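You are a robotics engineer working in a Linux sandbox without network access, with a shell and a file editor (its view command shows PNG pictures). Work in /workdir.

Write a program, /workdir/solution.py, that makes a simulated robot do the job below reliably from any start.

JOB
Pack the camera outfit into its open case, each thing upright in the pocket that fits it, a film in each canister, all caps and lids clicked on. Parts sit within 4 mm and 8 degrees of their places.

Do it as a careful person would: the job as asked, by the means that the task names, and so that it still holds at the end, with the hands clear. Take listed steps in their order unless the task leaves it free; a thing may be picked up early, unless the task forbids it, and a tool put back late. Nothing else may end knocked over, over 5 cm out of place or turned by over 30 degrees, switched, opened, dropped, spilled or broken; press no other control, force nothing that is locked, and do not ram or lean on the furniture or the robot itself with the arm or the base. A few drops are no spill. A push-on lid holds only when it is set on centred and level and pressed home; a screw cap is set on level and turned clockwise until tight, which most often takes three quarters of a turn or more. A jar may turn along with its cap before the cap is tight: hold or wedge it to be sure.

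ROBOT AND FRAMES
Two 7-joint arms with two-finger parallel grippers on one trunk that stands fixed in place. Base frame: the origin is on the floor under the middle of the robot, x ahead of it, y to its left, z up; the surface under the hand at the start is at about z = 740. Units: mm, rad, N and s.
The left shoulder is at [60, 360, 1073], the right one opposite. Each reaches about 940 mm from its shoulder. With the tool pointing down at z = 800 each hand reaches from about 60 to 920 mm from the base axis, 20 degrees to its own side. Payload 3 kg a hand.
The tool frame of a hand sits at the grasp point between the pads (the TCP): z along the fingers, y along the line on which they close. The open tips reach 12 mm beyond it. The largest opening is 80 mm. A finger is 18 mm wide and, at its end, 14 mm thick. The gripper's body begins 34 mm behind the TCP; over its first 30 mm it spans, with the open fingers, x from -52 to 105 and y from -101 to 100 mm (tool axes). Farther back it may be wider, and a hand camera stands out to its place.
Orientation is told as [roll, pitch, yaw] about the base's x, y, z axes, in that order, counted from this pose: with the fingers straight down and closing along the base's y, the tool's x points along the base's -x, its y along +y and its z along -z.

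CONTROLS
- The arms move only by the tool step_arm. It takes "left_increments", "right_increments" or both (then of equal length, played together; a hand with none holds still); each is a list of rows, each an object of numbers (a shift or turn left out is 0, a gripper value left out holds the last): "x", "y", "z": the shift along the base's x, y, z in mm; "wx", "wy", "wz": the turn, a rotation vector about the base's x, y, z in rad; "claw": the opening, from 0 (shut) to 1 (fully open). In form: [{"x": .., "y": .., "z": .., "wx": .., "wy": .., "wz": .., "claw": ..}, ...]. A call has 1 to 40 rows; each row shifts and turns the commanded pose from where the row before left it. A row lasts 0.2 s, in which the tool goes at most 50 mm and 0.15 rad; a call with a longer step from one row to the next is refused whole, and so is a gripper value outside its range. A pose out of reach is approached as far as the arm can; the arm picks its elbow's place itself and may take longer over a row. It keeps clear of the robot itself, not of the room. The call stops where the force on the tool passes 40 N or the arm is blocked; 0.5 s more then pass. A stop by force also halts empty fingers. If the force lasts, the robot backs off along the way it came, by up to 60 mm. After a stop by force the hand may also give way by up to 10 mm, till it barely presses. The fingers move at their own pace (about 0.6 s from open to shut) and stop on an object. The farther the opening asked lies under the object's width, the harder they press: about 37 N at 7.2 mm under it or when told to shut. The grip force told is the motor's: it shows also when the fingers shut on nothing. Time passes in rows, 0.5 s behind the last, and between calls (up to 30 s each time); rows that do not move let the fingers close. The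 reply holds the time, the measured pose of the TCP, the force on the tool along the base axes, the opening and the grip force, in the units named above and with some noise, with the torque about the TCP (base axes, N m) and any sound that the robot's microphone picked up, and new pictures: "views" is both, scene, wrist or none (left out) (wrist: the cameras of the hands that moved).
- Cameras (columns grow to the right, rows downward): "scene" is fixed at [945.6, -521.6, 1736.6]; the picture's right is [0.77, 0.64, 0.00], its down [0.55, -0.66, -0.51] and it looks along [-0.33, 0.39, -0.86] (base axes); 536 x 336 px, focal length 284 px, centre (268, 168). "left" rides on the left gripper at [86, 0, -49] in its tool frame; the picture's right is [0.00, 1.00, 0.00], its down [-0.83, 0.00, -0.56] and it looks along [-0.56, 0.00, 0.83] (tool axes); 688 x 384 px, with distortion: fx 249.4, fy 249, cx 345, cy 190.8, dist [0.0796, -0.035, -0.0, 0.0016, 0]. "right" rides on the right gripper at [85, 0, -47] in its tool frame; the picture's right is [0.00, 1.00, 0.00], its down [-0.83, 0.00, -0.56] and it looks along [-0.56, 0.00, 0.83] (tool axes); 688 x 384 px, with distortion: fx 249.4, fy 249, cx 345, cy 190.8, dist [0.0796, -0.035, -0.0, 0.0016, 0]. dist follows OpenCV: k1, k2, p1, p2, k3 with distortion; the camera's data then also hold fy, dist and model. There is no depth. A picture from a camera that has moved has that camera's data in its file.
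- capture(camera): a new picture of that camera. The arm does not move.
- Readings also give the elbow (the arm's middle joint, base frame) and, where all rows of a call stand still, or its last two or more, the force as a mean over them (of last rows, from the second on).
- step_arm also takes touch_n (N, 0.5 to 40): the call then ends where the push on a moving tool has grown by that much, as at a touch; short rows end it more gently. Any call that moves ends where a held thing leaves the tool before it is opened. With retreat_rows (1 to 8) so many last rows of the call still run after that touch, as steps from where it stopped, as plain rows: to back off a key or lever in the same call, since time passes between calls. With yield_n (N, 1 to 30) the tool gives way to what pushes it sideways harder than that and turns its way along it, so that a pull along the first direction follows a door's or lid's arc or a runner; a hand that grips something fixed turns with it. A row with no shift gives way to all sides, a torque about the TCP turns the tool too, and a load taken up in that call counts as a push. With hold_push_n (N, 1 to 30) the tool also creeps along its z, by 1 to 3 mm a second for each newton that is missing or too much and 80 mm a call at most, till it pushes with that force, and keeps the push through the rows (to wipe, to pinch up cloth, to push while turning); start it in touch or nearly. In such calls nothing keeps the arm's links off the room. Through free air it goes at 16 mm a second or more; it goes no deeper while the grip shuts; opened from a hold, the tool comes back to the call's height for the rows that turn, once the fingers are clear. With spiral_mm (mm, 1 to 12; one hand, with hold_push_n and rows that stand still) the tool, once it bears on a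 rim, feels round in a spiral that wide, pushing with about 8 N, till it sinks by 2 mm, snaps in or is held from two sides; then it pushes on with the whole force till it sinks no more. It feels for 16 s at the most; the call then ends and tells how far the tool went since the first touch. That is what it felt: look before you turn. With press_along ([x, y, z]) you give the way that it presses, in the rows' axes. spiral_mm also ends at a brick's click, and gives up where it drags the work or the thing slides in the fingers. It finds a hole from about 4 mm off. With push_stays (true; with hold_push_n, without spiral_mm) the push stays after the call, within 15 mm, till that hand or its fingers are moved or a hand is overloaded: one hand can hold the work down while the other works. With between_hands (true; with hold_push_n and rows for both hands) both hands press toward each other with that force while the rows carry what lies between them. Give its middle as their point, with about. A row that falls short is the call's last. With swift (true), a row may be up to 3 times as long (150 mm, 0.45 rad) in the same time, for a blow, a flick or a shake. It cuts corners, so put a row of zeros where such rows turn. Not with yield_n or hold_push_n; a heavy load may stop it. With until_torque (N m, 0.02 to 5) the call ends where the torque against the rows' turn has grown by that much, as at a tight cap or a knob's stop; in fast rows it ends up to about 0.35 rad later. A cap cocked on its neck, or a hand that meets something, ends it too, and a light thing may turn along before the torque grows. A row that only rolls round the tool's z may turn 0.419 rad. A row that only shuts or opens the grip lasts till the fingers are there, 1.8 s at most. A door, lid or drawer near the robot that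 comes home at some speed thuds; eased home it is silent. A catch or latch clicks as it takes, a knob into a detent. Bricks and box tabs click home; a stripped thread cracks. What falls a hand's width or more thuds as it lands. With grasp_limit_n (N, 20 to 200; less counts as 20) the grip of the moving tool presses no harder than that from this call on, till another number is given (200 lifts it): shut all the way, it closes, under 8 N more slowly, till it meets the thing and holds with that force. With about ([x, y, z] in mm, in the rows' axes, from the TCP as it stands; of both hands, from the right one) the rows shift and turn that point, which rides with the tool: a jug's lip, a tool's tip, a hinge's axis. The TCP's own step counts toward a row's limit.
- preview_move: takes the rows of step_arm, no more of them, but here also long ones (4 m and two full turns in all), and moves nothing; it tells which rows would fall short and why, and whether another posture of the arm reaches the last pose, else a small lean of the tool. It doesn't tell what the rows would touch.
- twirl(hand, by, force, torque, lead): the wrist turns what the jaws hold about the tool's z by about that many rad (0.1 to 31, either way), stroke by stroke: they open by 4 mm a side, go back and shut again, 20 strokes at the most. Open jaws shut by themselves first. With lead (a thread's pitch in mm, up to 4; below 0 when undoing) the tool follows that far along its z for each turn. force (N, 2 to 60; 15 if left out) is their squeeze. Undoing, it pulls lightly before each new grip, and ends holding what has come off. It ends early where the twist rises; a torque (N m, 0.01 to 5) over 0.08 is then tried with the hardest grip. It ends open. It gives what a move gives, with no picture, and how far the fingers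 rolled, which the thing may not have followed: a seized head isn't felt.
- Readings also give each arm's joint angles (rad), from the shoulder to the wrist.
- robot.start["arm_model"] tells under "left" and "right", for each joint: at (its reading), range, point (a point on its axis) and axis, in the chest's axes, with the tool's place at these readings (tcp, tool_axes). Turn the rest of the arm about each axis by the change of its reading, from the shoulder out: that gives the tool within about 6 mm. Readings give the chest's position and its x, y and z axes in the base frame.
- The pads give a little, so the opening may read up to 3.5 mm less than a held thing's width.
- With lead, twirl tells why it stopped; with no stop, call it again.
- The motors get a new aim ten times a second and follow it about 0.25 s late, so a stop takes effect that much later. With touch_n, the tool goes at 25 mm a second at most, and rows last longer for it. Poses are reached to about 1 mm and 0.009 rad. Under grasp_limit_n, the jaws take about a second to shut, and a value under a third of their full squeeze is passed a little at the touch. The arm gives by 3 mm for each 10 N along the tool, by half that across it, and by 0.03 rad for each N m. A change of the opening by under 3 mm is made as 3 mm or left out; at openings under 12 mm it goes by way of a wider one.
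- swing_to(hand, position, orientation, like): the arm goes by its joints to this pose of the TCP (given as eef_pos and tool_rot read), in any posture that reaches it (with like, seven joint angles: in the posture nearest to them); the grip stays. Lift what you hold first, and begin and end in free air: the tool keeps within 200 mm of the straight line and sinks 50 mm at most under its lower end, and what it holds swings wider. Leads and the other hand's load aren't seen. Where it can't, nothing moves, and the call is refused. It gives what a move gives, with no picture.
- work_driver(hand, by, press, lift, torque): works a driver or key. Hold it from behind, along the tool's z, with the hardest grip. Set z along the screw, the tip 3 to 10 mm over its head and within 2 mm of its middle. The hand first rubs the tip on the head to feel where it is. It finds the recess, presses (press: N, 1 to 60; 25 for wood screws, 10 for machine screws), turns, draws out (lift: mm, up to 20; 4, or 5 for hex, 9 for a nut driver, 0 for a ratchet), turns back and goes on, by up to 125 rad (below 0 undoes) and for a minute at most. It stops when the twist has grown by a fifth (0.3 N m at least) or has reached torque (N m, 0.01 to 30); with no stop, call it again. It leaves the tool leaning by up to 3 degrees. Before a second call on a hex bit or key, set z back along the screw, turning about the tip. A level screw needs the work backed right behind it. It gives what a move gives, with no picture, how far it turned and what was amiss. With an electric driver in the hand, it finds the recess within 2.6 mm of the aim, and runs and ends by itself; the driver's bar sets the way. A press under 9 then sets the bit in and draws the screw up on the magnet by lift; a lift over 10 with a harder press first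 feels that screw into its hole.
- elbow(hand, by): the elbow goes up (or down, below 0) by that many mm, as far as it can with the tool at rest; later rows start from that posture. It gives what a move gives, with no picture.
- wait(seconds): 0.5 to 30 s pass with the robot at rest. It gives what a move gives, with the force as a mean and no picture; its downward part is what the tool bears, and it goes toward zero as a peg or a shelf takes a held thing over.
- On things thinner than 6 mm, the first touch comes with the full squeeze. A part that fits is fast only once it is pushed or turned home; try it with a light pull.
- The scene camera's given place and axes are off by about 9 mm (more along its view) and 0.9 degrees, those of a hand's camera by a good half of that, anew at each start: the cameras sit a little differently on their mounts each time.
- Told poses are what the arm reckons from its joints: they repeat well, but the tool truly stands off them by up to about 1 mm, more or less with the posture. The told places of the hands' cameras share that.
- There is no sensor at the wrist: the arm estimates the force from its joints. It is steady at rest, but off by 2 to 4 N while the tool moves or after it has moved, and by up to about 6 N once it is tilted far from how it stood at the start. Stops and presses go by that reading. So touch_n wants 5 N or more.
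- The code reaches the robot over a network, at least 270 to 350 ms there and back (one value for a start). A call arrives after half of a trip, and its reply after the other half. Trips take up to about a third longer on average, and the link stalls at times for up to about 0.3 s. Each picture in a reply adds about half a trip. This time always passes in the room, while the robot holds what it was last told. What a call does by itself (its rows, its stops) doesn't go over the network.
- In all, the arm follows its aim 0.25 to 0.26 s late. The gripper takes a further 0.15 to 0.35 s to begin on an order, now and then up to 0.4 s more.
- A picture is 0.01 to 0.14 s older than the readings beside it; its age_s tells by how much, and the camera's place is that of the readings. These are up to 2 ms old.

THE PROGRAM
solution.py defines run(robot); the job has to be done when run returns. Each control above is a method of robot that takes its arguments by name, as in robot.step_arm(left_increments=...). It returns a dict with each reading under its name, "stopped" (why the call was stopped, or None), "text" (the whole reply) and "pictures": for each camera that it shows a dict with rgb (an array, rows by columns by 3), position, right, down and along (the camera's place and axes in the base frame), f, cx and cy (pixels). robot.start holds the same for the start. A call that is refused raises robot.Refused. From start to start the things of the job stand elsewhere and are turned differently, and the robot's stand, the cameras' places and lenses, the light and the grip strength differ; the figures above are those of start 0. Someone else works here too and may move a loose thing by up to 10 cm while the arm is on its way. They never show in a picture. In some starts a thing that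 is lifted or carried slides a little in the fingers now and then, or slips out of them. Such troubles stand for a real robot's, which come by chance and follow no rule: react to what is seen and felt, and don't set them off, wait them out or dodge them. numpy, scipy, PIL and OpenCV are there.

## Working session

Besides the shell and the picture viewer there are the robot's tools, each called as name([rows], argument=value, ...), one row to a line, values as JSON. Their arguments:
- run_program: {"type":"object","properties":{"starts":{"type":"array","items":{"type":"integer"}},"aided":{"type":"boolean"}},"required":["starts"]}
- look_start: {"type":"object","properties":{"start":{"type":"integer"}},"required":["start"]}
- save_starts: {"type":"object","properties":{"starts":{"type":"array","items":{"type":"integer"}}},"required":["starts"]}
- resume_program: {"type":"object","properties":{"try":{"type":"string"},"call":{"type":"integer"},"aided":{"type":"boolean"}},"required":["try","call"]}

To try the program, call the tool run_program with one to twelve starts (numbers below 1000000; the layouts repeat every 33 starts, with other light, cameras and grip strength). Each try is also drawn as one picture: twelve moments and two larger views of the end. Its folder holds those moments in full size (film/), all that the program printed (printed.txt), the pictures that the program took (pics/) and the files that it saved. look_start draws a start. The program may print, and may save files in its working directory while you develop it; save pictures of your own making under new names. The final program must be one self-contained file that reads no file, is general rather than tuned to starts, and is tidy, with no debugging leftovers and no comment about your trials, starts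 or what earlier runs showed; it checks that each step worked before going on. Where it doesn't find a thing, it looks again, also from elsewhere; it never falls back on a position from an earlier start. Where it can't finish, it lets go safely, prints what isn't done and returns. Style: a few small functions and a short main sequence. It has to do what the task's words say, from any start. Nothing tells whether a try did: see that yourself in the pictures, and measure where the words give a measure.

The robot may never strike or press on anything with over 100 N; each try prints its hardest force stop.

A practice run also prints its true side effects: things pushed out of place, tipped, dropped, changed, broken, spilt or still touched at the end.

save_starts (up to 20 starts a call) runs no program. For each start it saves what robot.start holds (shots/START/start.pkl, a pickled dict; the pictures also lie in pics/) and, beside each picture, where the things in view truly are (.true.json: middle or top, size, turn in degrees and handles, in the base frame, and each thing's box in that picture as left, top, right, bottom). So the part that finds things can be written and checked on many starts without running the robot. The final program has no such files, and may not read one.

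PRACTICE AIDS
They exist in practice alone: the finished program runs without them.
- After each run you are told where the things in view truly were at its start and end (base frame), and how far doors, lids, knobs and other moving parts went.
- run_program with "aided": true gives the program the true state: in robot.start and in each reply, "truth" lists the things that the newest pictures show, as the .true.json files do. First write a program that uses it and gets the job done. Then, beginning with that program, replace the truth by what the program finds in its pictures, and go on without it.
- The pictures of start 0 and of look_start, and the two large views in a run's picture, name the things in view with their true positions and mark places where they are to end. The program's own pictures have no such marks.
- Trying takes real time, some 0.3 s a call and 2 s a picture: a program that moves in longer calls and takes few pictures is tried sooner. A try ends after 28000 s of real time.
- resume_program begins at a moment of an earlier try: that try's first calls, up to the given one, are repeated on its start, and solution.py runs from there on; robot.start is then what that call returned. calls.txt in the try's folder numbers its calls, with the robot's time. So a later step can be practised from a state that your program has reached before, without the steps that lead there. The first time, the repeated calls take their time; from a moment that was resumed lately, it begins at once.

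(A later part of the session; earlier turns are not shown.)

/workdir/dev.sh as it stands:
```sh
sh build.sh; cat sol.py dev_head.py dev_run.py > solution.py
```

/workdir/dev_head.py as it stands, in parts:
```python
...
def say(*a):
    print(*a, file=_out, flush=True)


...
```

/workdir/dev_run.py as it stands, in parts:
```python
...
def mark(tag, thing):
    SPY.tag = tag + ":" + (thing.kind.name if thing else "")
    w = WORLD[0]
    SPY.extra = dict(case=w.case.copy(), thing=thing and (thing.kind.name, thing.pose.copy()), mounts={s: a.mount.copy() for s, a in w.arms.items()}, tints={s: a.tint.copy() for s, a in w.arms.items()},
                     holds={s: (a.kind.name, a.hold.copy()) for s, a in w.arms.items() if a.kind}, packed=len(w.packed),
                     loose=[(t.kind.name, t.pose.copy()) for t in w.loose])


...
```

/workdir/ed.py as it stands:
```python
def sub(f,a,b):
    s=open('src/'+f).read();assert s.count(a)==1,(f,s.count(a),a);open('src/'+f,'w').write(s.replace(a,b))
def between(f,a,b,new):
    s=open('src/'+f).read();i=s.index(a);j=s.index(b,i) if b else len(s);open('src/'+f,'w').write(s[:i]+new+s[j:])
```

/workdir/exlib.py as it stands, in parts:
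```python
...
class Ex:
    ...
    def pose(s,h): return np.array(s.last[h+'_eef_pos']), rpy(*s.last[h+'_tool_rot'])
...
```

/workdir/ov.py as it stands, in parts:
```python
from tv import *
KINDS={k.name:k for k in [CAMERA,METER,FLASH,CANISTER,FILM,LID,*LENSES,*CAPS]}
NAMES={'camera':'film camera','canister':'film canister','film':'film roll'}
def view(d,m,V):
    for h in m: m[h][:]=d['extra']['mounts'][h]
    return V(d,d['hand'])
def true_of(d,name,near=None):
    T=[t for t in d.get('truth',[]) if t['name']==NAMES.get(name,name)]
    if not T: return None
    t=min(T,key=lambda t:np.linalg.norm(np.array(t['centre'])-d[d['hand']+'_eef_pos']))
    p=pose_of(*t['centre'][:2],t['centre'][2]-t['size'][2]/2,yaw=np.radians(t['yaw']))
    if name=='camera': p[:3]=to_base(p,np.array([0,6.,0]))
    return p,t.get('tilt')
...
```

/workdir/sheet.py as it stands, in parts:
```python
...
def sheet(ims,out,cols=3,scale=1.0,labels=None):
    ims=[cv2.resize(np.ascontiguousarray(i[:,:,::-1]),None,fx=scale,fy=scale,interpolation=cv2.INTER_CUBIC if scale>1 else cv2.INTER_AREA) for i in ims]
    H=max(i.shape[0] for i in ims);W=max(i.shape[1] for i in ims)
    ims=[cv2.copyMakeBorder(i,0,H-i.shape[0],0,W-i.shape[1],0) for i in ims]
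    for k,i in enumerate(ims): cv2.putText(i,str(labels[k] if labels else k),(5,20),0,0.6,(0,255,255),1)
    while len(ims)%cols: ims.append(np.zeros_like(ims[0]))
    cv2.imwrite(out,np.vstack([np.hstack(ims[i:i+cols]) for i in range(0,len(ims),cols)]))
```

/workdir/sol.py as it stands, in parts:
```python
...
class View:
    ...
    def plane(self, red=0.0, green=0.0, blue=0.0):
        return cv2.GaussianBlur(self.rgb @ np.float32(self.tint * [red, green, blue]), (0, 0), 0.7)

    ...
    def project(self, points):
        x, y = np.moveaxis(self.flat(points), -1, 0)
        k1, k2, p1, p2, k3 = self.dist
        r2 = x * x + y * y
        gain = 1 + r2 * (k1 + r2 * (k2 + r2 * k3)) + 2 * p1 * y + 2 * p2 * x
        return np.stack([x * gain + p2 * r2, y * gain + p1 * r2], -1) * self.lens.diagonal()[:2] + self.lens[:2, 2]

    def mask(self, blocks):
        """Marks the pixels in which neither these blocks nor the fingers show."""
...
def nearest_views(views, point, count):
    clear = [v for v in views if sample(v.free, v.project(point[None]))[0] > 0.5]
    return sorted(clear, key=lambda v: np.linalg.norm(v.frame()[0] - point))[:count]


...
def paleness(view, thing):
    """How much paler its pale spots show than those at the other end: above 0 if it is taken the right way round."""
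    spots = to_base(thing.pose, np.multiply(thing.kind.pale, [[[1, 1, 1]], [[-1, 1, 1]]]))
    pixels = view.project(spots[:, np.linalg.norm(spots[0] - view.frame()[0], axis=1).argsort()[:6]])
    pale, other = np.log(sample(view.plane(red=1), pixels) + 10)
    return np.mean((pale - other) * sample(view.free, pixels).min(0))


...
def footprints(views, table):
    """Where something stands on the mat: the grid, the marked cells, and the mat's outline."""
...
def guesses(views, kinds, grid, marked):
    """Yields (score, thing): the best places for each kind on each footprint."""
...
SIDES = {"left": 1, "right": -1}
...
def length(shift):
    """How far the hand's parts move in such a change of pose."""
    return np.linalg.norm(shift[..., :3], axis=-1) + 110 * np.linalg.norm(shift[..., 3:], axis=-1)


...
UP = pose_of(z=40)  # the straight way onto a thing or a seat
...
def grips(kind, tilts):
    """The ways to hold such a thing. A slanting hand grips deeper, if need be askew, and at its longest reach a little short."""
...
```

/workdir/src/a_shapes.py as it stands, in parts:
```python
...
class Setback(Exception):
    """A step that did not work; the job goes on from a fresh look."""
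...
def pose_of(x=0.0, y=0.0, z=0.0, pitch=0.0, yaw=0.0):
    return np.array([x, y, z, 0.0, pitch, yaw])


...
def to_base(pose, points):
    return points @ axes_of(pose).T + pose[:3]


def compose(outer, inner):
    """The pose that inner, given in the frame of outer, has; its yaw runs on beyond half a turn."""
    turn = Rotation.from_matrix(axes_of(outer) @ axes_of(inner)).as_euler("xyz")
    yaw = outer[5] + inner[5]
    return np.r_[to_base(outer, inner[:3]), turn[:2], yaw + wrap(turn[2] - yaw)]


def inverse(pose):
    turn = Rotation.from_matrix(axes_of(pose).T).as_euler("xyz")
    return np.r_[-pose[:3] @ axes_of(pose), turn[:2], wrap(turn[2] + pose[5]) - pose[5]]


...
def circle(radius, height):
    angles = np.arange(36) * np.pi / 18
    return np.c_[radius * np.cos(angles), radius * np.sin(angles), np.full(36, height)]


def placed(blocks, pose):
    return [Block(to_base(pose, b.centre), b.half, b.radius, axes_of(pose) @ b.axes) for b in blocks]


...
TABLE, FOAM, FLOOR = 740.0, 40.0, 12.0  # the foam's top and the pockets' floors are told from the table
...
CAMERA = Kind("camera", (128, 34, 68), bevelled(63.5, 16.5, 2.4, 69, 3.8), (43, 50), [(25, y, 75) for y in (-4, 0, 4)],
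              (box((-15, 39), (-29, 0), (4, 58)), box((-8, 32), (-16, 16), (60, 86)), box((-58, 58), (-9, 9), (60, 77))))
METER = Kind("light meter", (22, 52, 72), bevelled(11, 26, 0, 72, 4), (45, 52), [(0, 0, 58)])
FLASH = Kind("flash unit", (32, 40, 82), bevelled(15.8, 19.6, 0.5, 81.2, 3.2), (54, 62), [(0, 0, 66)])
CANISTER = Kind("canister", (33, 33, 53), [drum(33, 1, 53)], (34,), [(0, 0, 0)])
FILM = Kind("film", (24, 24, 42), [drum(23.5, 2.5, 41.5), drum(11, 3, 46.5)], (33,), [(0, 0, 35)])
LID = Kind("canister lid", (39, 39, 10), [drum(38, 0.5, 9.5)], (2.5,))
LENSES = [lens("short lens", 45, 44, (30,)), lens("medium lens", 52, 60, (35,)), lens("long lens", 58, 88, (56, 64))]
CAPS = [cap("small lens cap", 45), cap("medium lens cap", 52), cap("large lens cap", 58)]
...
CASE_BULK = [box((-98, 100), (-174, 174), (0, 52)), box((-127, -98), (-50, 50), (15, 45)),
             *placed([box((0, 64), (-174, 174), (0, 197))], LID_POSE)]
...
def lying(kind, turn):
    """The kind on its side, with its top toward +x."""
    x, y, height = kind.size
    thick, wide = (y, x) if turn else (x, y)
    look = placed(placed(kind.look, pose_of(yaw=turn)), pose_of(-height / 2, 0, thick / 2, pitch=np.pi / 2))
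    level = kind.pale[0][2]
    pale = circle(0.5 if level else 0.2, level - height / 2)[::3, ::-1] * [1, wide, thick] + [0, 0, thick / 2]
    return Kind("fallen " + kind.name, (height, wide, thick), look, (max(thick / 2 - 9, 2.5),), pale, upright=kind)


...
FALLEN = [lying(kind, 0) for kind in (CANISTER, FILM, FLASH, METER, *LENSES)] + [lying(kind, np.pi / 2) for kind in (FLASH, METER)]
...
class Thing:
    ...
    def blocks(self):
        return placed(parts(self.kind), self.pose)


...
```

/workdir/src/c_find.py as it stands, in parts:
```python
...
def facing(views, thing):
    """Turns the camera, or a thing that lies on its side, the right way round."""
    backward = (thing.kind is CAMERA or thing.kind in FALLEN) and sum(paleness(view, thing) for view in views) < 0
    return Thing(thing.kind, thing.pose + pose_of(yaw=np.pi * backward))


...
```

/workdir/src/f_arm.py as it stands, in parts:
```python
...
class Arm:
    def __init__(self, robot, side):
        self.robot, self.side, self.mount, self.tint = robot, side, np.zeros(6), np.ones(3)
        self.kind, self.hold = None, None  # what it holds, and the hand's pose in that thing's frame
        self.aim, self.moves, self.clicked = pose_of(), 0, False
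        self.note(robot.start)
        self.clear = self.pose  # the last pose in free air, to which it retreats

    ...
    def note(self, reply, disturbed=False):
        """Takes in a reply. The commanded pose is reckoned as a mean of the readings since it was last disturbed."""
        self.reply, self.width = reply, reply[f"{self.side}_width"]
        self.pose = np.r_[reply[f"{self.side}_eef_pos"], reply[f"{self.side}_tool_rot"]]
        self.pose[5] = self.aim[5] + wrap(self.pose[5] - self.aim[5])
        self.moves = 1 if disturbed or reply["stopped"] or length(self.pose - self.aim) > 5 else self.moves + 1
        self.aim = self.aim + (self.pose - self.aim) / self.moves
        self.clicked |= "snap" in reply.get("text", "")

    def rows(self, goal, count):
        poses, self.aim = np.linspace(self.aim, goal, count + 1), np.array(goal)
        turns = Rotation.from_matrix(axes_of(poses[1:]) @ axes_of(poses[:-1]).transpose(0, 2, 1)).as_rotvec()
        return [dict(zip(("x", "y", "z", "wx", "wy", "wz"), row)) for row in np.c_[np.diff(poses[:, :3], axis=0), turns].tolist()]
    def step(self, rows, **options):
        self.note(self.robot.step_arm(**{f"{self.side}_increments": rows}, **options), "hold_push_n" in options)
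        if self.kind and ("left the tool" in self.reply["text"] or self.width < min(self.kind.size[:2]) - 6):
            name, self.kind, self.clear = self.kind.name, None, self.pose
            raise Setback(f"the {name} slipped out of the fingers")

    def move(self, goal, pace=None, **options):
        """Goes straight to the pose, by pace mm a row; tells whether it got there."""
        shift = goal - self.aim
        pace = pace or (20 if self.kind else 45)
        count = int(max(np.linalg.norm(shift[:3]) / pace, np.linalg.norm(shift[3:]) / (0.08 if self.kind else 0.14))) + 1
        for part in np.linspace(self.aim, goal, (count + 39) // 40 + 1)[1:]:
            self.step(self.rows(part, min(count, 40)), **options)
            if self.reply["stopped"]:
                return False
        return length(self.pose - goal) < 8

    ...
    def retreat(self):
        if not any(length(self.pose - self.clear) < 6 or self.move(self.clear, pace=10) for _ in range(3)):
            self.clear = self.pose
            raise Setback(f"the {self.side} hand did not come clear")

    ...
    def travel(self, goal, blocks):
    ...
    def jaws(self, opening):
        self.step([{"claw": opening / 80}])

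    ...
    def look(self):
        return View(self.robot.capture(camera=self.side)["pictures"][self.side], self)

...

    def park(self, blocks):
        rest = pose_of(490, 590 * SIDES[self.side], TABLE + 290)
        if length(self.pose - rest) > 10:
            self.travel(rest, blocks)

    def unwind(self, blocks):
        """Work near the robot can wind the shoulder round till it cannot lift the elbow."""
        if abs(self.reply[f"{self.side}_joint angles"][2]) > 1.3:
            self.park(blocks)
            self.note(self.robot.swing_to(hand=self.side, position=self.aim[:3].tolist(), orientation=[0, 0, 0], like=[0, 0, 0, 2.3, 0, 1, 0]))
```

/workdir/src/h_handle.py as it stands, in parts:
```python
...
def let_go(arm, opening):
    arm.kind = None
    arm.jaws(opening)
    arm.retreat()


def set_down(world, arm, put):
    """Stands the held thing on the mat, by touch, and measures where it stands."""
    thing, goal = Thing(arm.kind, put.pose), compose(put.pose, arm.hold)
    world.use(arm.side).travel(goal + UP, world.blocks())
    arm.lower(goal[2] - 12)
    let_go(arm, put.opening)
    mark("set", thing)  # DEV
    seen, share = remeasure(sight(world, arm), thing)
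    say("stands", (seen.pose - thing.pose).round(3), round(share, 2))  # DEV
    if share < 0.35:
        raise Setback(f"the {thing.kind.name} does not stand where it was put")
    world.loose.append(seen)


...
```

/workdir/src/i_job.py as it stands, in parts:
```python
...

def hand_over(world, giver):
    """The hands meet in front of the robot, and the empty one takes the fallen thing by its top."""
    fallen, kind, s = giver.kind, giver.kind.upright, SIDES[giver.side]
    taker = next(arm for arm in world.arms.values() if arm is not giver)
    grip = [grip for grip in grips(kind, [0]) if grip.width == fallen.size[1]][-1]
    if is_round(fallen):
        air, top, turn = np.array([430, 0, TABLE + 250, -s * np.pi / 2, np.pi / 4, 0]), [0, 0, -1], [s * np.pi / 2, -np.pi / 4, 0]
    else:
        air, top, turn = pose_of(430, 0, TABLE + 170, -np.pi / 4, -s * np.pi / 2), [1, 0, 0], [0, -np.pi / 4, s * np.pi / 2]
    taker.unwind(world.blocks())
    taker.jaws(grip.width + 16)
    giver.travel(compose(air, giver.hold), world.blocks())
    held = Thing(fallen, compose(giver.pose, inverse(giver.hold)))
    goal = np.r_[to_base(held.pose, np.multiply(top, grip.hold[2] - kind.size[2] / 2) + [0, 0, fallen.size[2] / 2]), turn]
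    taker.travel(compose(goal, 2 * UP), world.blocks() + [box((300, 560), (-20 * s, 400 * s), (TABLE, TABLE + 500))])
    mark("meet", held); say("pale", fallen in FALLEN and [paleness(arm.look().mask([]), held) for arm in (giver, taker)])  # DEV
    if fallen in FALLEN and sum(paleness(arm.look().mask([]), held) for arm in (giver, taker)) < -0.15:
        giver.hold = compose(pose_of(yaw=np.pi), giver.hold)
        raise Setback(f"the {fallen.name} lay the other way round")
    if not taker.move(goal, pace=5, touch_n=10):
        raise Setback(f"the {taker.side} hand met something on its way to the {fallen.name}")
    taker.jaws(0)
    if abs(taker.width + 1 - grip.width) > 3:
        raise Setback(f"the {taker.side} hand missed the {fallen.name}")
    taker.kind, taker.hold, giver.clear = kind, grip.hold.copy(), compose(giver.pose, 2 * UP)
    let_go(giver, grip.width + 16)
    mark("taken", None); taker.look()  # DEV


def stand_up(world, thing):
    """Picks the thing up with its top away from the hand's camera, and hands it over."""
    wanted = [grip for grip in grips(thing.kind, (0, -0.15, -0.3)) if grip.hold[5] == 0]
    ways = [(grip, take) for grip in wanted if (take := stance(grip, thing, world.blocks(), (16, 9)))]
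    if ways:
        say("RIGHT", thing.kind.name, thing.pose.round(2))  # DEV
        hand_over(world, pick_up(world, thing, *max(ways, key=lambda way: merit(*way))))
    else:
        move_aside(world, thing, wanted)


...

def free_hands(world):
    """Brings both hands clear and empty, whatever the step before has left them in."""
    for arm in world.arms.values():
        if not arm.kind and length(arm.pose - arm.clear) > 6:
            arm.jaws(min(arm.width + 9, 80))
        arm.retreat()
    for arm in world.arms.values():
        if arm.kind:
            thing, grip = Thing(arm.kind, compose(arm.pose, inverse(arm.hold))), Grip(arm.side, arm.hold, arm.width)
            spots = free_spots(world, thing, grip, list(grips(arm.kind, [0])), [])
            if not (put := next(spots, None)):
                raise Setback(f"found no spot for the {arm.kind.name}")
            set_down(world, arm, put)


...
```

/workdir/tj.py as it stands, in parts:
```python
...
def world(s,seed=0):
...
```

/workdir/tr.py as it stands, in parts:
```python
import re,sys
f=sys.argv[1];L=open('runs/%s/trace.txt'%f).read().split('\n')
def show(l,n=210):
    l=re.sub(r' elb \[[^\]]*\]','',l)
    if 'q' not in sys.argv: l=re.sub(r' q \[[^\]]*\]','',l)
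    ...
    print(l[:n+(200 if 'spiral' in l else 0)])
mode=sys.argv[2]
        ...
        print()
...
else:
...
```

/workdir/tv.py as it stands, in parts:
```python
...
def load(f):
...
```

```bash
cd /workdir && for s in 0 4 7 19; do echo == $s; python tr.py 018_start$s g "^(RIGHT|pale|FLIP|SETB|ASIDE|real)|SWING" | cut -c1-110 | uniq | awk '{printf "%s | ", $0}' | sed 's/np.float64//g;s/np.float32//g' | cut -c1-1700; echo; done; python tr.py 018_start7 s 14 2 q | cut -c1-230; python tr.py 018_start19 s 9 4 q | cut -c1-230 | sed -n '1,11p;34,50p'
```

```text
== 0
SETBACK the medium lens is not where it was | pale False | FLIPPED canister lid | pale False | SETBACK the left hand did not get to [ 372. -204.  794.] | SETBACK the large lens cap does not stand where it was put | 206 438.6 l 1 SWING  [490.2, 590.0, 1029.9] [0.003, 0.0, 0.002] F [-1.1, -1.2, 1.4] w 71.8   | RIGHT upturned canister lid [493.12 178.97 740.     0.     0.    -1.4 ] | pale False | 292 622.4 l 1 SWING  [489.8, 590.0, 1030.0] [0.003, 0.003, -0.002] F [-0.7, -1.8, 2.6] w 55.1   | RIGHT fallen flash unit [705.85 256.38 740.     0.     0.     4.52] | pale [(0.008004966), (0.110503994)] | 360 753.3 l 1 SWING  [490.1, 590.2, 1030.6] [0.0, 0.005, -0.005] F [-0.5, -0.2, 1.6] w 48.0   | RIGHT fallen canister [406.33 -53.89 740.     0.     0.     1.2 ] | pale [(-0.17342202), (0.70964164)] | 430 887.8 r 1 SWING  [490.6, -589.5, 1030.2] [-0.002, -0.005, 0.0] F [-1.0, 0.0, 1.1] w 48.6   | ASIDE fallen short lens [413. 445.] [420. 444.] left 0.15 6.0 | RIGHT fallen film [415.33  56.48 740.     0.     0.     1.4 ] | SETBACK the fallen film is not where it was | ASIDE fallen short lens [418. 439.] [420. 444.] left 0.15 6.0 | RIGHT fallen film [415.55  56.64 740.     0.     0.     1.4 ] | SETBACK the hand met something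 on its way to the fallen film | 611 1217.4 r 1 SWING  [489.5, -589.4, 1030.0] [0.004, 0.002, -0.003] F [-1.1, -0.8, -0.2] w 48.6   | ASIDE fallen short lens [419. 437.] [420. 444.] left 0.15 6.0 | RIGHT fallen film [415.16  56.85 740.     0.     0.     1.38] | SETBACK the hand met something on its way to the fallen film | RIGHT fallen short lens [419.39 441.18 740.     0.     0.    -0.31] | pale [(0.0), (0.36001718)] | RIGHT fallen film [414.96  56.69 740.     0

== 4
pale False | FLIPPED canister lid | pale False | FLIPPED large lens cap | 204 427.1 l 1 SWING  [490.0, 589.7, 1030.3] [-0.002, 0.005, 0.001] F [-0.1, -1.4, 0.3] w 72.4   | RIGHT upturned canister lid [492.89 -35.45 740.     0.     0.     0.  ] | pale False | RIGHT upturned large lens cap [394.   -84.27 740.     0.     0.    -1.4 ] | pale False | RIGHT fallen flash unit [465.44 348.08 740.     0.     0.     0.21] | 302 645.5 l 1 SWING  [490.4, 589.2, 1030.0] [0.0, -0.003, -0.002] F [-1.4, -2.4, -0.4] w 72.8   | pale [(0.0), (0.22375007)] | RIGHT fallen canister [ 644.33 -453.3   740.      0.      0.      0.4 ] | pale [(0.30626974), (0.7213254)] | RIGHT fallen film [ 438.66 -421.97  740.      0.      0.      0.39] | pale [(0.26408148), (0.58559155)] | RIGHT fallen long lens [427.43 168.2  740.     0.     0.     5.28] | 406 855.7 r 1 SWING  [489.6, -590.5, 1030.0] [-0.003, -0.004, -0.002] F [-2.5, -1.0, 1.5] w 39.6   | pale [(0.10578799), (0.42351687)] | RIGHT fallen short lens [391.67  45.83 740.     0.     0.     5.09] | 433 914.1 l 1 SWING  [490.5, 590.2, 1029.8] [0.002, 0.002, 0.0] F [-1.0, -0.5, -0.5] w 74.4   | pale [(0.0), (0.37389663)] | real 919.3664512634277 cpu 49.516188979 MB 251 | 

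== 7
SETBACK the medium lens slipped out of the fingers | SETBACK the left hand did not get to [421. 468. 822.] | SETBACK the canister slipped out of the fingers | pale False | FLIPPED canister lid | pale False | FLIPPED large lens cap | RIGHT upturned canister lid [396.89 130.86 740.     0.     0.    -1.2 ] | pale False | RIGHT upturned large lens cap [371.78 -14.27 740.     0.     0.    -1.41] | pale False | ASIDE fallen flash unit [588. 383.] [588. 372.] left 0.45 6.0 | RIGHT fallen light meter [453.19 198.81 740.     0.     0.     4.95] | pale [(0.0), (0.07924191)] | RIGHT fallen film [ 766.07 -414.16  740.      0.      0.      0.46] | pale [(0.30789676), (0.6410141)] | RIGHT fallen canister [ 565.23 -431.97  740.      0.      0.      1.98] | 367 750.4 r 1 SWING  [489.9, -590.1, 1030.1] [-0.002, 0.002, 0.002] F [0.0, 0.9, 0.6] w 39.8  ['stops so far:  | pale [(0.15937217), (0.7279474)] | RIGHT fallen medium lens [431.   465.34 740.     0.     0.    -0.19] | pale [(0.0), (0.531247)] | RIGHT fallen flash unit [588.24 371.75 740.     0.     0.    -5.08] | pale [(0.0026143834), (-0.107178174)] | SETBACK the left hand did not get to [520. 379. 930.] | SETBACK the left hand did not get to [520. 380. 930.] | SETBACK the left hand did not get to [520. 379. 930.] | real 1023.867157459259 cpu 49.443475439 MB 251 | 

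== 19
pale False | FLIPPED canister lid | pale False | FLIPPED large lens cap | RIGHT upturned canister lid [420.5  59.2 740.    0.    0.   -1.2] | pale False | RIGHT upturned large lens cap [347.13 134.24 740.     0.     0.    -1.2 ] | pale False | RIGHT fallen flash unit [761.03 468.38 740.     0.     0.     0.15] | pale [(0.41766778), (-0.039260942)] | RIGHT fallen light meter [470.28 403.57 740.     0.     0.     5.67] | 331 706.1 l 1 SWING  [490.1, 589.8, 1029.4] [0.0, 0.0, -0.003] F [0.0, -0.4, 0.2] w 48.1   | pale [(0.041762274), (0.05977313)] | RIGHT fallen short lens [ 463.13 -279.92  740.      0.      0.      0.8 ] | pale [(0.0), (0.6363007)] | SETBACK the left hand missed the fallen short lens | RIGHT fallen film [248.45  78.17 740.     0.     0.     3.12] | SETBACK the fallen film is not where it was | RIGHT fallen canister [ 705.34 -447.14  740.      0.      0.      2.04] | SETBACK the fallen canister is not where it was | RIGHT fallen medium lens [604.82 437.04 740.     0.     0.     5.89] | pale [(0.066371225), (0.49102128)] | RIGHT fallen short lens [349.88 109.64 740.     0.     0.     2.2 ] | pale [(-0.3747287), (0.6488374)] | RIGHT fallen film [ 573.33 -402.45  740.      0.      0.      0.4 ] | pale [(0.26554838), (0.5655362)] | ASIDE fallen canister [ 693. -447.] [ 684. -420.] right 0.0 6.0 | RIGHT fallen canister [ 683.35 -419.87  740.      0.      0.     -2.16] | pale [(0.11144376), (0.6673259)] | SETBACK the right hand did not get to [ 520. -370.  930.] | real 1231.1521487236023 cpu 54.521664918 MB 252 | 

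TOPPLED light meter [444. 228.] 40 0.7
cannot long lens
95 191.2 l 1  claw [444.2, 226.6, 895.2] [0.002, -0.004, -1.37] F [-1.5, 0.7, 0.1] w 68.0 q [-0.11, -0.09, 0.46, 2.7, 0.08, 0.52, -1.1]  
96 193.8 l 9   [439.4, 461.6, 825.5] [0.0, -0.002, -0.197] F [-2.6, -1.0, 0.7] w 68.0 q [-0.42, 0.11, 0.14, 2.74, -0.06, 0.28, -0.42]  
97 capture left log 36 hover:medium lens
seen [-0.548 -0.095  0.     0.     0.     0.   ] 0.82
98 195.3 l 1   [439.3, 461.1, 825.6] [0.002, -0.002, -0.2] F [-2.4, -0.8, 0.7] w 68.0 q [-0.41, 0.11, 0.14, 2.74, -0.06, 0.28, -0.42]  
99 198.1 l 10 T  [438.9, 460.8, 785.4] [0.002, -0.002, -0.2] F [-1.9, 0.3, 1.9] w 68.0 q [-0.37, 0.26, 0.08, 2.72, -0.14, 0.16, -0.36]  
100 200.0 l 1  claw [438.7, 460.9, 785.6] [0.002, -0.003, -0.2] F [-1.9, 0.6, 1.8] w 51.6 q [-0.38, 0.26, 0.08, 2.72, -0.14, 0.16, -0.36]  
101 201.8 l 5   [439.3, 460.9, 825.8] [0.002, -0.002, -0.2] F [-2.2, 1.0, -1.6] w 51.6 q [-0.41, 0.11, 0.14, 2.75, -0.06, 0.28, -0.42]  
102 capture left log 37 lifted:medium lens
held [-0.907  0.288  0.001 -0.     0.     0.   ] 0.69
103 203.6 l 2   [418.8, 467.5, 824.1] [0.002, -0.003, -0.2] F [-0.7, -0.5, -1.1] w 51.6 q [-0.43, 0.08, 0.13, 2.8, -0.05, 0.25, -0.46]  
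104 206.9 l 13   [418.8, 467.9, 824.7] [0.009, 0.998, -0.196] F [0.4, 0.8, 0.2] w 41.6 q [-0.25, 0.52, 0.11, 2.12, -0.33, 1.49, -0.12] stopped in row 13 (left hand): the held thing left the tool is now the meas
SETBACK the medium lens slipped out of the fingers

104 206.9 l 13   [418.8, 467.9, 824.7] [0.009, 0.998, -0.196] F [0.4, 0.8, 0.2] w 41.6 q [-0.25, 0.52, 0.11, 2.12, -0.33, 1.49, -0.12] stopped in row 13 (left hand): the held thing left the tool is now the meas
SETBACK the medium lens slipped out of the fingers
105 208.6 l 1  claw [418.7, 468.2, 824.6] [0.009, 0.998, -0.196] F [0.6, 0.7, -0.1] w 60.6 q [-0.25, 0.52, 0.11, 2.12, -0.33, 1.49, -0.12]  
106 212.0 l 9   [718.2, 311.3, 821.4] [0.002, 0.002, -0.801] F [-2.1, 0.6, -0.5] w 60.6 q [-0.24, 0.71, 0.34, 1.76, -0.34, 0.73, -0.52]  
107 capture left log 38 hover:short lens
seen [-0.117  0.191  0.     0.     0.     0.   ] 0.61
108 214.2 l 1   [718.8, 310.3, 822.5] [0.0, 0.002, -0.801] F [-2.2, 0.6, 0.0] w 60.6 q [-0.24, 0.71, 0.34, 1.75, -0.34, 0.74, -0.52]  
109 217.2 l 11 T  [718.8, 310.3, 782.9] [0.0, 0.002, -0.801] F [-1.9, -0.6, 0.6] w 60.6 q [-0.22, 0.79, 0.31, 1.73, -0.36, 0.68, -0.51]  
110 219.3 l 1  claw [718.6, 310.3, 782.4] [0.0, 0.002, -0.801] F [-2.4, -0.5, 0.4] w 43.6 q [-0.22, 0.79, 0.31, 1.73, -0.36, 0.68, -0.51]  
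111 220.9 l 4   [718.3, 310.9, 821.7] [0.0, 0.003, -0.801] F [-1.4, 0.4, -0.9] w 43.6 q [-0.26, 0.71, 0.36, 1.75, -0.36, 0.74, -0.51]  
112 capture left log 39 lifted:short lens
held [ 0.68  -0.248  0.002  0.     0.     0.   ] 0.5
113 225.1 l 13   [519.2, 440.9, 870.1] [0.0, -0.002, -0.201] F [-2.4, 1.0, -0.6] w 43.6 q [-0.5, 0.14, 0.31, 2.52, -0.09, 0.5, -0.31]  
114 227.1 l 6   [426.2, 467.5, 833.7] [0.003, -0.019, -0.201] F [5.4, -1.7, 25.8] w 43.8 q [-0.57, 0.06, 0.27, 2.79, -0.04, 0.27, -0.46]  
SETBACK the left hand did not get to [421. 468. 822.]

373 789.1 l 1 {'hand': 'left', 'by': 200}  [419.8, 186.0, 931.1] [0.003, -0.002, 0.002] F [-0.2, -0.6, 0.0] w 61.1 q [0.08, -0.22, 0.4, 2.71, 0.13, 0.64, 0.36]  
374 792.5 l 13   [429.5, 55.5, 998.2] [0.004, -0.787, -1.573] F [-0.5, 0.4, -0.6] w 61.1 q [1.14, -0.22, -0.56, 2.6, 1.16, 0.58, -1.96]  
375 capture right log 96 meet:fallen short lens
376 capture left log 97 look:
pale [np.float32(0.0), np.float32(0.6363007)]
377 capture right log 98 look:
378 capture left log 99 look:
379 799.1 l 17 {'touch_n': 10}  [429.3, -0.2, 941.7] [0.004, -0.787, -1.569] F [0.1, 0.2, -0.3] w 61.1 q [1.21, 0.04, -0.52, 2.48, 1.51, 0.59, -2.17]  
380 801.0 l 1  claw [429.7, 0.4, 941.8] [0.0, -0.783, -1.572] F [-1.4, 0.8, 2.2] w 36.9 q [1.21, 0.04, -0.52, 2.48, 1.49, 0.6, -2.17]  
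SETBACK the left hand missed the fallen short lens

570 capture left log 153 look:
571 1197.5 l 17 {'touch_n': 10}  [430.8, 1.1, 936.9] [-0.007, -0.787, -1.567] F [-0.6, 1.7, -0.8] w 48.9 q [2.3, -0.72, -1.71, 2.62, 0.03, 0.03, -1.19]  
572 1199.6 l 1  claw [430.6, 1.1, 936.9] [-0.007, -0.786, -1.566] F [-2.9, 2.0, -0.3] w 31.5 q [2.3, -0.72, -1.71, 2.62, 0.03, 0.03, -1.19]  
573 1201.1 r 1  claw [432.2, -21.9, 918.9] [-0.005, -0.791, 1.575] F [0.5, 0.4, -0.3] w 49.1 q [-0.47, 0.67, 0.91, 2.13, -2.47, -0.4, 1.23]  
574 1203.7 r 9   [433.8, -81.5, 976.0] [-0.005, -0.791, 1.581] F [0.4, 2.2, -0.9] w 49.1 q [-0.68, 0.5, 1.01, 2.19, -2.47, -0.58, 1.23]  
575 capture left log 154 taken:
576 1207.4 l 8   [431.1, 55.9, 993.2] [-0.004, -0.785, -1.567] F [0.6, -0.3, -1.0] w 31.5 q [1.88, -0.73, -1.4, 2.7, -0.02, 0.23, -1.15]  
577 1208.5 r 1 {'hand': 'right', 'by': 200}  [433.7, -81.3, 975.9] [-0.005, -0.791, 1.581] F [0.0, 2.2, -0.7] w 49.1 q [-0.68, 0.5, 1.01, 2.19, -2.47, -0.58, 1.23]  
578 1211.6 r 13   [484.7, -253.1, 948.0] [0.0, -0.333, 0.649] F [0.6, 0.8, -0.1] w 49.1 q [0.77, 0.18, -0.73, 2.24, -2.56, -0.56, 2.09]  
SETBACK the right hand did not get to [ 520. -370.  930.]
```

```bash
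cd /workdir && python - <<'E'
s=open('ov.py').read()
s=s.replace("KINDS={k.name:k for k in [CAMERA,METER,FLASH,CANISTER,FILM,LID,*LENSES,*CAPS]}","KINDS={k.name:k for k in [CAMERA,METER,FLASH,CANISTER,FILM,LID,*LENSES,*CAPS,*FALLEN,*map(upturned,[LID,*CAPS])]}")
s=s.replace("    T=[t for t in d.get","    name=name.replace('fallen ','').replace('upturned ','')\n    T=[t for t in d.get")
open('ov.py','w').write(s)
E
grep -n "capture.*\(short lens\)" runs/018_start19/trace.txt | grep fallen; grep -A1 "capture.*fallen short" runs/018_start19/trace.txt | grep -E "seen|held"; grep "capture.*fallen flash" runs/018_start7/trace.txt; python tr.py 018_start0 s 7 3 q | sed -n 9,28p | cut -c1-210
```

```text
418:364 capture right log 94 hover:fallen short lens
424:369 capture right log 95 lifted:fallen short lens
431:375 capture right log 96 meet:fallen short lens
447:389 capture right log 100 set:fallen short lens
547:474 capture left log 129 hover:fallen short lens
553:479 capture left log 130 lifted:fallen short lens
560:485 capture left log 131 meet:fallen short lens
seen [ 2.76   0.563  0.     0.     0.    -0.025] 0.41
held [-0.079  1.772 -0.007 -0.    -0.    -0.076] 0.1
seen [ 0.426 -1.752  0.     0.     0.    -0.03 ] 0.49
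held [ 3.539 -0.225 -0.001 -0.    -0.     0.014] 0.2
293 capture left log 79 hover:fallen flash unit
298 capture left log 80 lifted:fallen flash unit
303 capture left log 81 set:fallen flash unit
433 capture left log 114 hover:fallen flash unit
438 capture left log 115 lifted:fallen flash unit
443 capture left log 116 meet:fallen flash unit

188 390.0 l 1  claw [431.2, 2.7, 991.9] [-1.565, -0.785, 0.0] F [3.6, -0.2, 4.6] w 55.9 q [2.48, -0.26, -2.04, 2.54, 1.86, 1.18, -1.98]  
189 392.2 r 1  claw [432.2, -17.6, 992.3] [1.576, 0.789, 0.0] F [-3.0, 1.6, -0.8] w 74.2 q [-0.26, 0.13, 0.65, 2.57, 1.89, 1.34, -0.37]  
190 394.8 r 9   [434.7, -97.4, 993.5] [1.574, 0.789, -0.001] F [-3.6, 1.3, 0.3] w 74.2 q [-0.37, 0.07, 0.53, 2.64, 1.71, 1.47, -0.35]  
191 capture left log 50 taken:
192 397.7 l 8   [430.8, 82.2, 992.0] [-1.567, -0.785, 0.002] F [4.0, -1.0, 5.0] w 55.9 q [2.29, -0.12, -2.08, 2.64, 1.72, 1.38, -1.94]  
193 401.2 r 13   [492.1, -590.5, 1032.6] [0.006, 0.004, 0.0] F [-1.3, -0.1, 0.2] w 74.2 q [-0.66, -0.13, 0.17, 2.32, 0.03, 0.95, -0.51]  
194 407.1 l 30   [382.6, -149.6, 830.2] [-0.285, -0.145, -1.302] F [0.5, -1.7, 2.1] w 55.9 q [2.86, -1.72, -1.63, 1.93, -1.51, 1.34, 0.3]  
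SETBACK the left hand did not get to [ 372. -204.  794.]

196 416.5 l 1 {'hand': 'left', 'by': 200}  [431.2, 82.0, 992.9] [-1.571, -0.791, 0.0] F [1.1, 0.4, 4.2] w 55.8 q [1.84, -1.13, -1.61, 2.66, 1.16, 0.48, -1.82]  
197 422.7 l 27   [420.5, 60.6, 796.0] [-0.005, 0.0, -1.199] F [-0.6, -2.0, 1.7] w 55.8 q [2.86, -0.56, -2.29, 2.41, -0.92, 0.52, 0.14]  
198 424.8 l 14 T  [421.3, 60.7, 779.9] [-0.007, 0.0, -1.199] F [-0.1, -1.5, 1.4] w 55.8 q [2.79, -0.69, -2.24, 2.38, -1.09, 0.59, 0.24] stopped in row 7 (left hand): touch now li 
199 426.2 l 1  claw [421.4, 60.8, 779.9] [-0.007, 0.0, -1.199] F [0.1, -1.4, 1.4] w 71.8 q [2.79, -0.69, -2.24, 2.38, -1.09, 0.59, 0.24]  
200 427.4 l 2   [419.7, 59.7, 794.7] [0.001, 0.002, -1.21] F [0.2, -1.3, 0.2] w 71.8 q [2.71, -0.69, -2.15, 2.39, -1.1, 0.64, 0.24]  
201 capture left log 51 set:large lens cap
stands [-9.693  3.723  0.     0.     0.     0.   ] 0.09
SETBACK the large lens cap does not stand where it was put
```

```bash
cd /workdir && python ov.py 018_start19:94,95,97,129,130,132 018_start7:114,115,117 2>&1 | cut -c1-200
```

```text
018_start19 94 hover:fallen short lens believed [ 463.13 -279.92  740.      0.      0.      0.8 ] true (array([ 464.  , -282.  ,  741.  ,    0.  ,    0.  ,   -0.77]), 90)
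018_start19 95 lifted:fallen short lens believed [ 465.87 -279.38  779.62    0.     -0.      0.78] true (array([ 464.  , -281.  ,  780.  ,    0.  ,    0.  ,   -0.79]), 90)
018_start19 129 hover:fallen short lens believed [349.88 109.64 740.     0.     0.     2.2 ] true (array([351.  , 107.  , 741.  ,   0.  ,   0.  ,   0.59]), 90)
018_start19 130 lifted:fallen short lens believed [347.53 110.54 779.3   -0.     0.     2.18] true (array([350.  , 106.  , 780.  ,   0.  ,   0.  ,   0.59]), 90)
018_start7 114 hover:fallen flash unit believed [588.24 371.75 740.     0.     0.    -5.08] true (array([588.  , 371.  , 715.  ,   0.  ,   0.  ,   1.12]), 90)
018_start7 115 lifted:fallen flash unit believed [587.32 370.75 779.8   -0.     0.     1.21] true (array([587.  , 371.  , 755.  ,   0.  ,   0.  ,   2.46]), 90)
```

View /workdir/view/a.png

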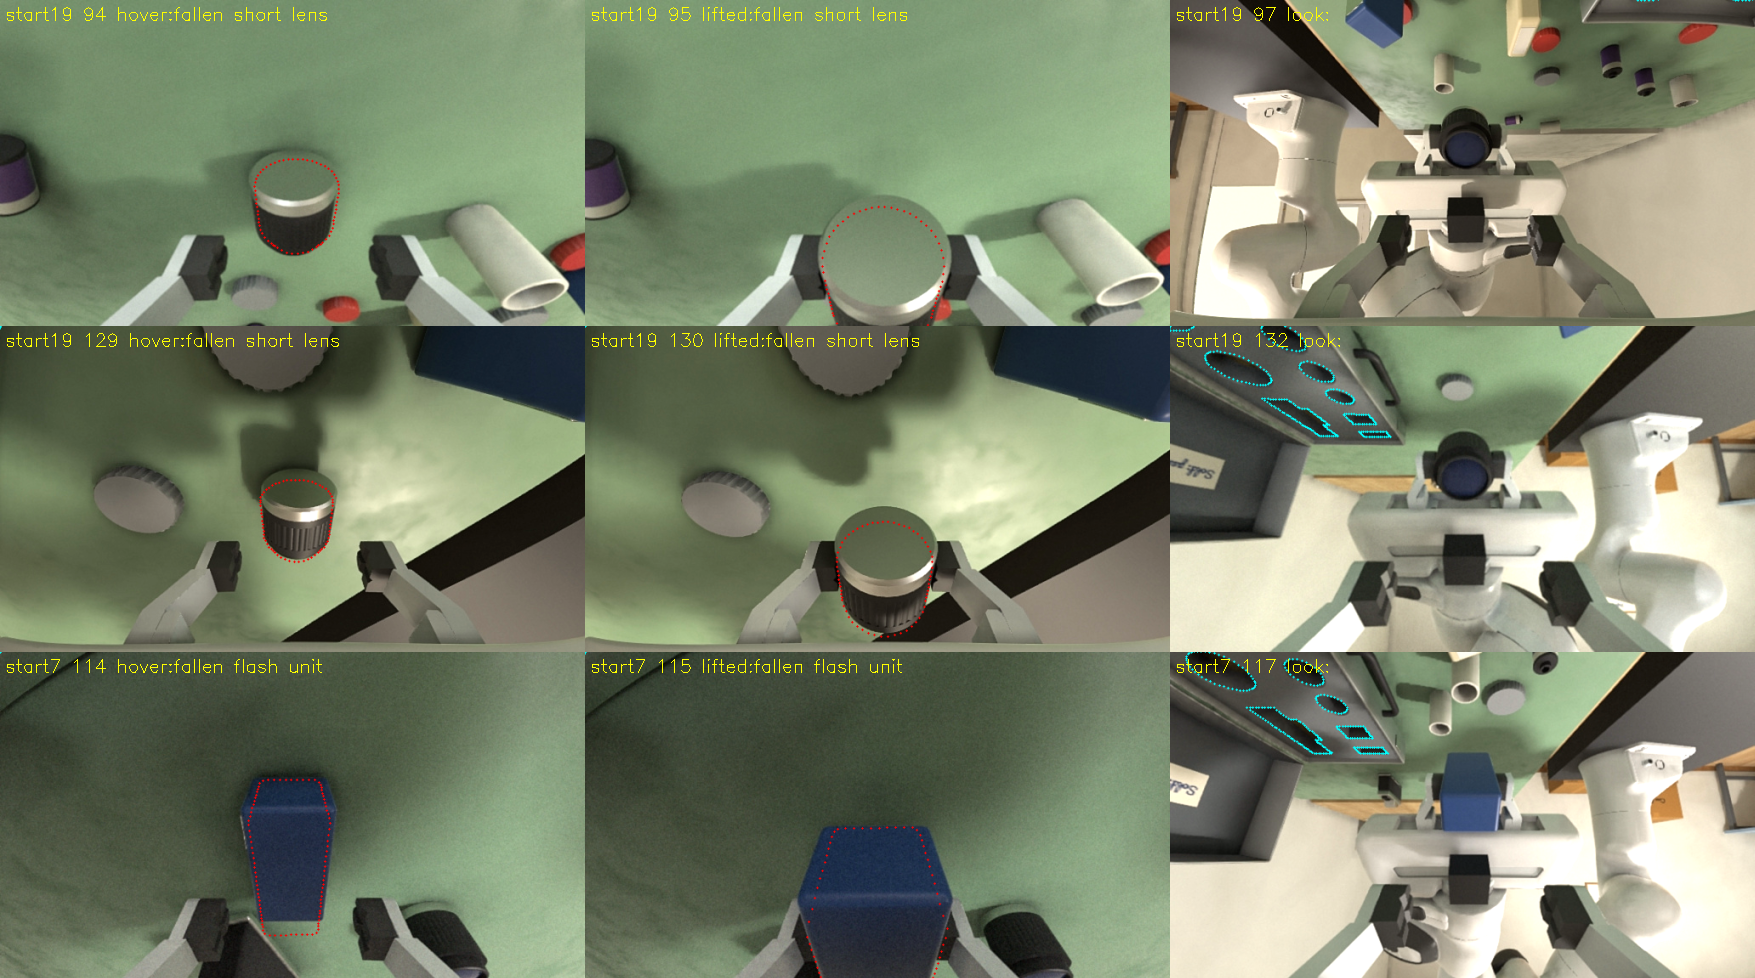

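```bash
cd /workdir && python - <<'E'
from ed import *
sub('a_shapes.py','''    level = kind.pale[0][2]
    pale = circle(0.5 if level else 0.2, level - height / 2)[::3, ::-1] * [1, wide, thick] + [0, 0, thick / 2]
''','''    level = kind.pale[0][2]
    ring = np.array([spot for a in (-0.5, 0.5) for b in (-0.15, 0, 0.15) for spot in ((0, a, b), (0, b, a))]) * (1 if level else 0.4)
    pale = ring * [0, wide, thick] + [level - height / 2, 0, thick / 2]
''')
sub('f_arm.py','''        self.clicked |= "snap" in reply.get("text", "")
''','''        self.clicked |= "snap" in reply.get("text", "")
        if self.kind and ("left the tool" in reply["text"] or self.width < min(self.kind.size[:2]) - 12):
            name, self.kind, self.clear = self.kind.name, None, self.pose
            raise Setback(f"the {name} slipped out of the fingers")
''')
between('f_arm.py','''        if self.kind and ("left the tool" in self.reply''','    def move(','\n')
between('f_arm.py','    def park(',None,'''    def park(self, blocks):
        if length(self.pose - self.rest) > 10:
            self.travel(self.rest, blocks)

    def swing(self, pose):
        """Goes by the joints, high above the table, into the posture nearest to the usual one."""
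        reply = self.robot.swing_to(hand=self.side, position=pose[:3].tolist(), orientation=pose[3:].tolist(), like=[0, 0, 0, 2.3, 0, 1, 0])
        self.aim = pose
        self.note(reply, True)
        self.clear = self.pose
        if length(self.pose - pose) > 8:
            raise Setback(f"the {self.side} hand did not swing to {pose[:3].round()}")

    def unwind(self, blocks):
        """Work near the robot can wind the shoulder or the wrist round till it is at its stop."""
        angles = np.abs(self.reply[f"{self.side}_joint angles"])
        if angles[2] > 1.3 or angles[4] > 1.8:
            self.park(blocks)
            self.swing(self.rest)


''')
sub('f_arm.py','''        self.aim, self.moves, self.clicked = pose_of(), 0, False
''','''        self.aim, self.moves, self.clicked = pose_of(), 0, False
        self.rest = pose_of(490, 590 * SIDES[side], TABLE + 290)
''')
between('i_job.py','def hand_over(','def stand_up(','''def meet(giver, taker):
    """The hands meet in front of the robot, and the empty one takes the fallen thing by its top."""
    fallen, kind, s = giver.kind, giver.kind.upright, SIDES[giver.side]
    grip = [grip for grip in grips(kind, [0]) if grip.width == fallen.size[1]][-1]
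    if fallen in FALLEN:
        top, given, taken = [1, 0, 0], [0, -1, -2 * s], [0, -1, 2 * s]  # turns in eighths
    else:
        top, given, taken = [0, 0, -1], [-2 * s, 1, 0], [2 * s, -1, 0]
    taker.jaws(grip.width + 16)
    giver.swing(compose(np.r_[470, 0, TABLE + 260, np.multiply(given, np.pi / 4)], giver.hold))
    held = Thing(fallen, compose(giver.pose, inverse(giver.hold)))
    spot = np.multiply(top, grip.hold[2] - kind.size[2] / 2) + [0, 0, fallen.size[2] / 2]
    goal = np.r_[to_base(held.pose, spot), np.multiply(taken, np.pi / 4)]
    taker.swing(compose(goal, 2 * UP))
    mark("meet", held); say("pale", fallen in FALLEN and [paleness(arm.look().mask([]), held) for arm in (giver, taker)])  # DEV
    if fallen in FALLEN and sum(paleness(arm.look().mask([]), held) for arm in (giver, taker)) < -0.25:
        giver.hold = compose(pose_of(yaw=np.pi), giver.hold)
        raise Setback(f"the {fallen.name} lay the other way round")
    if not taker.move(goal, pace=5, touch_n=10):
        raise Setback(f"the {taker.side} hand met something on its way to the {fallen.name}")
    taker.jaws(0)
    if not grip.width - 11 < taker.width < grip.width + 2:
        raise Setback(f"the {taker.side} hand missed the {fallen.name}")
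    taker.kind, taker.hold, giver.clear = kind, grip.hold.copy(), compose(giver.pose, 2 * UP)
    let_go(giver, grip.width + 16)


def hand_over(world, giver):
    """The meeting of the hands, begun and ended at their places of rest."""
    taker = next(arm for arm in world.arms.values() if arm is not giver)
    giver.park(world.blocks())
    try:
        meet(giver, taker)
    finally:
        come_clear(world)
        for arm in (taker, giver):
            arm.swing(arm.rest)


''')
sub('i_job.py','''def free_hands(world):
    """Brings both hands clear and empty, whatever the step before has left them in."""
    for arm in world.arms.values():
        if not arm.kind and length(arm.pose - arm.clear) > 6:
            arm.jaws(min(arm.width + 9, 80))
        arm.retreat()
''','''def free_hands(world):
    """Brings both hands clear and empty."""
    come_clear(world)
''')
sub('h_handle.py','''def set_down(''','''def come_clear(world):
    """Takes both hands back into free air, whatever the step before has left them in."""
    for arm in world.arms.values():
        if not arm.kind and length(arm.pose - arm.clear) > 6:
            arm.jaws(min(arm.width + 9, 80))
        arm.retreat()


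def set_down(''')
E
sh dev.sh; sed -n '/def step/,/def move/p' src/f_arm.py; cat > tg.py <<'E'
from ov import *
out=[];lab=[]
for r in ('017_start19','018_start0','018_start4','018_start7','018_start19'):
    L,m,V=load('runs/%s/log.pkl'%r);n0=int([l for l in open('runs/%s/trace.txt'%r) if l.startswith('FINAL')][0].split()[1])
    D=L[n0:n0+16];case=D[-1]['extra']['case'];vs=[view(d,m,V).mask(placed(CASE_BULK,case)) for d in D]
    grid,marked,_=footprints(vs,TABLE)
    for t in [t for t in D[-1]['truth'] if t['tilt']>20 and t['name'] in('flash unit','light meter','film canister')]:
        near=marked&(np.linalg.norm(grid[...,:2]-t['centre'][:2],axis=2)<70)
        ks=[k for k in FALLEN if NAMES.get(k.upright.name,k.upright.name)==t['name']]
        for s,g in sorted(guesses(vs,ks,grid,near),key=lambda f:-f[0])[:1]:
            nv=nearest_views(vs,g.pose[:3]+[0,0,6],6);P=np.array([paleness(v,g) for v in nv])
            print(r,g.kind.name,g.kind.size,round(s,2),P)
            v=nv[np.abs(P).argmax()];im=np.clip(v.rgb*1.3,0,255).astype(np.uint8);c,e=v.project(to_base(g.pose,np.array([[0,0,15.],[g.kind.size[0]/2+12,0,15]])))
            cv2.circle(im,tuple(e.astype(int)),2,(255,0,0),-1);out.append(cv2.resize(cv2.getRectSubPix(im,(80,80),tuple(map(float,c))),(180,180),interpolation=cv2.INTER_CUBIC));lab.append('%.1f'%P.sum())
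sheet(out,'view/a.png',7,1,lab)
E
python tg.py
```

```text
    def step(self, rows, **options):
        self.note(self.robot.step_arm(**{f"{self.side}_increments": rows}, **options), "hold_push_n" in options)

    def move(self, goal, pace=None, **options):
017_start19 fallen light meter (72, 22, 52) 0.76 [-0.03  0.08 -0.08  0.47]
017_start19 fallen flash unit (82, 32, 40) 0.82 [0.48 0.6  0.54 0.53 0.58]
017_start19 fallen canister (53, 33, 33) 0.71 [ 0.18 -0.39 -0.15  0.    0.49  0.26]
018_start0 fallen flash unit (82, 32, 40) 0.79 [0.69 0.7  0.55 0.32 0.51 0.67]
018_start0 fallen canister (53, 33, 33) 0.64 [ 0.94 -0.5   1.61 -0.31  1.64]
018_start4 fallen flash unit (82, 32, 40) 0.95 [0.57 0.61 0.51 0.31]
018_start4 fallen canister (53, 33, 33) 0.9 [-0.5   0.44  0.45  0.03  0.13]
018_start7 fallen light meter (72, 22, 52) 0.85 [0.26 0.07 0.1  0.3 ]
018_start7 fallen flash unit (82, 40, 32) 0.9 [-0.03  0.06 -0.18  0.06  0.29 -0.08]
018_start7 fallen canister (53, 33, 33) 0.8 [-0.37  0.19  0.5  -0.32  1.1 ]
018_start19 fallen light meter (72, 22, 52) 0.73 [-0.03  0.03 -0.02  0.54]
018_start19 fallen flash unit (82, 32, 40) 0.87 [0.5  0.59 0.21 0.52 0.74]
018_start19 fallen canister (53, 33, 33) 0.7 [ 0.21 -0.44 -0.16  0.    0.53  0.35]
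```

View /workdir/view/a.png

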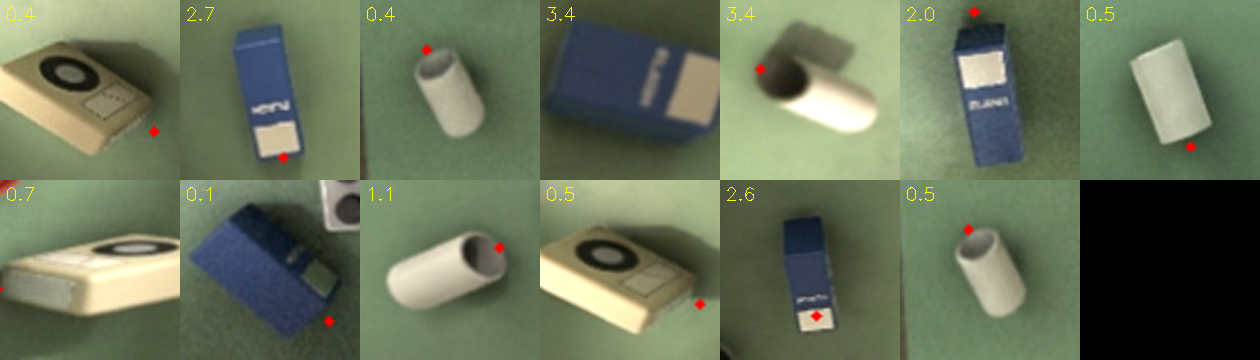

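```bash
cd /workdir && python - <<'E'
from ed import *
sub('c_find.py','sum(paleness(view, thing) for view in views) < 0','sum(paleness(view, thing) ** 3 for view in views) < 0')
E
sed -i 's/for kind, tilt in .*/for kind, tilt in ((LID, 0), (FLASH, .7), (METER, .7), (LENSES[0], 1.1), (CANISTER, .8), (FILM, .8)):/' dev_x.py; sh dev.sh; cat dev_x.py >> solution.py
```

```text
(no output)
```

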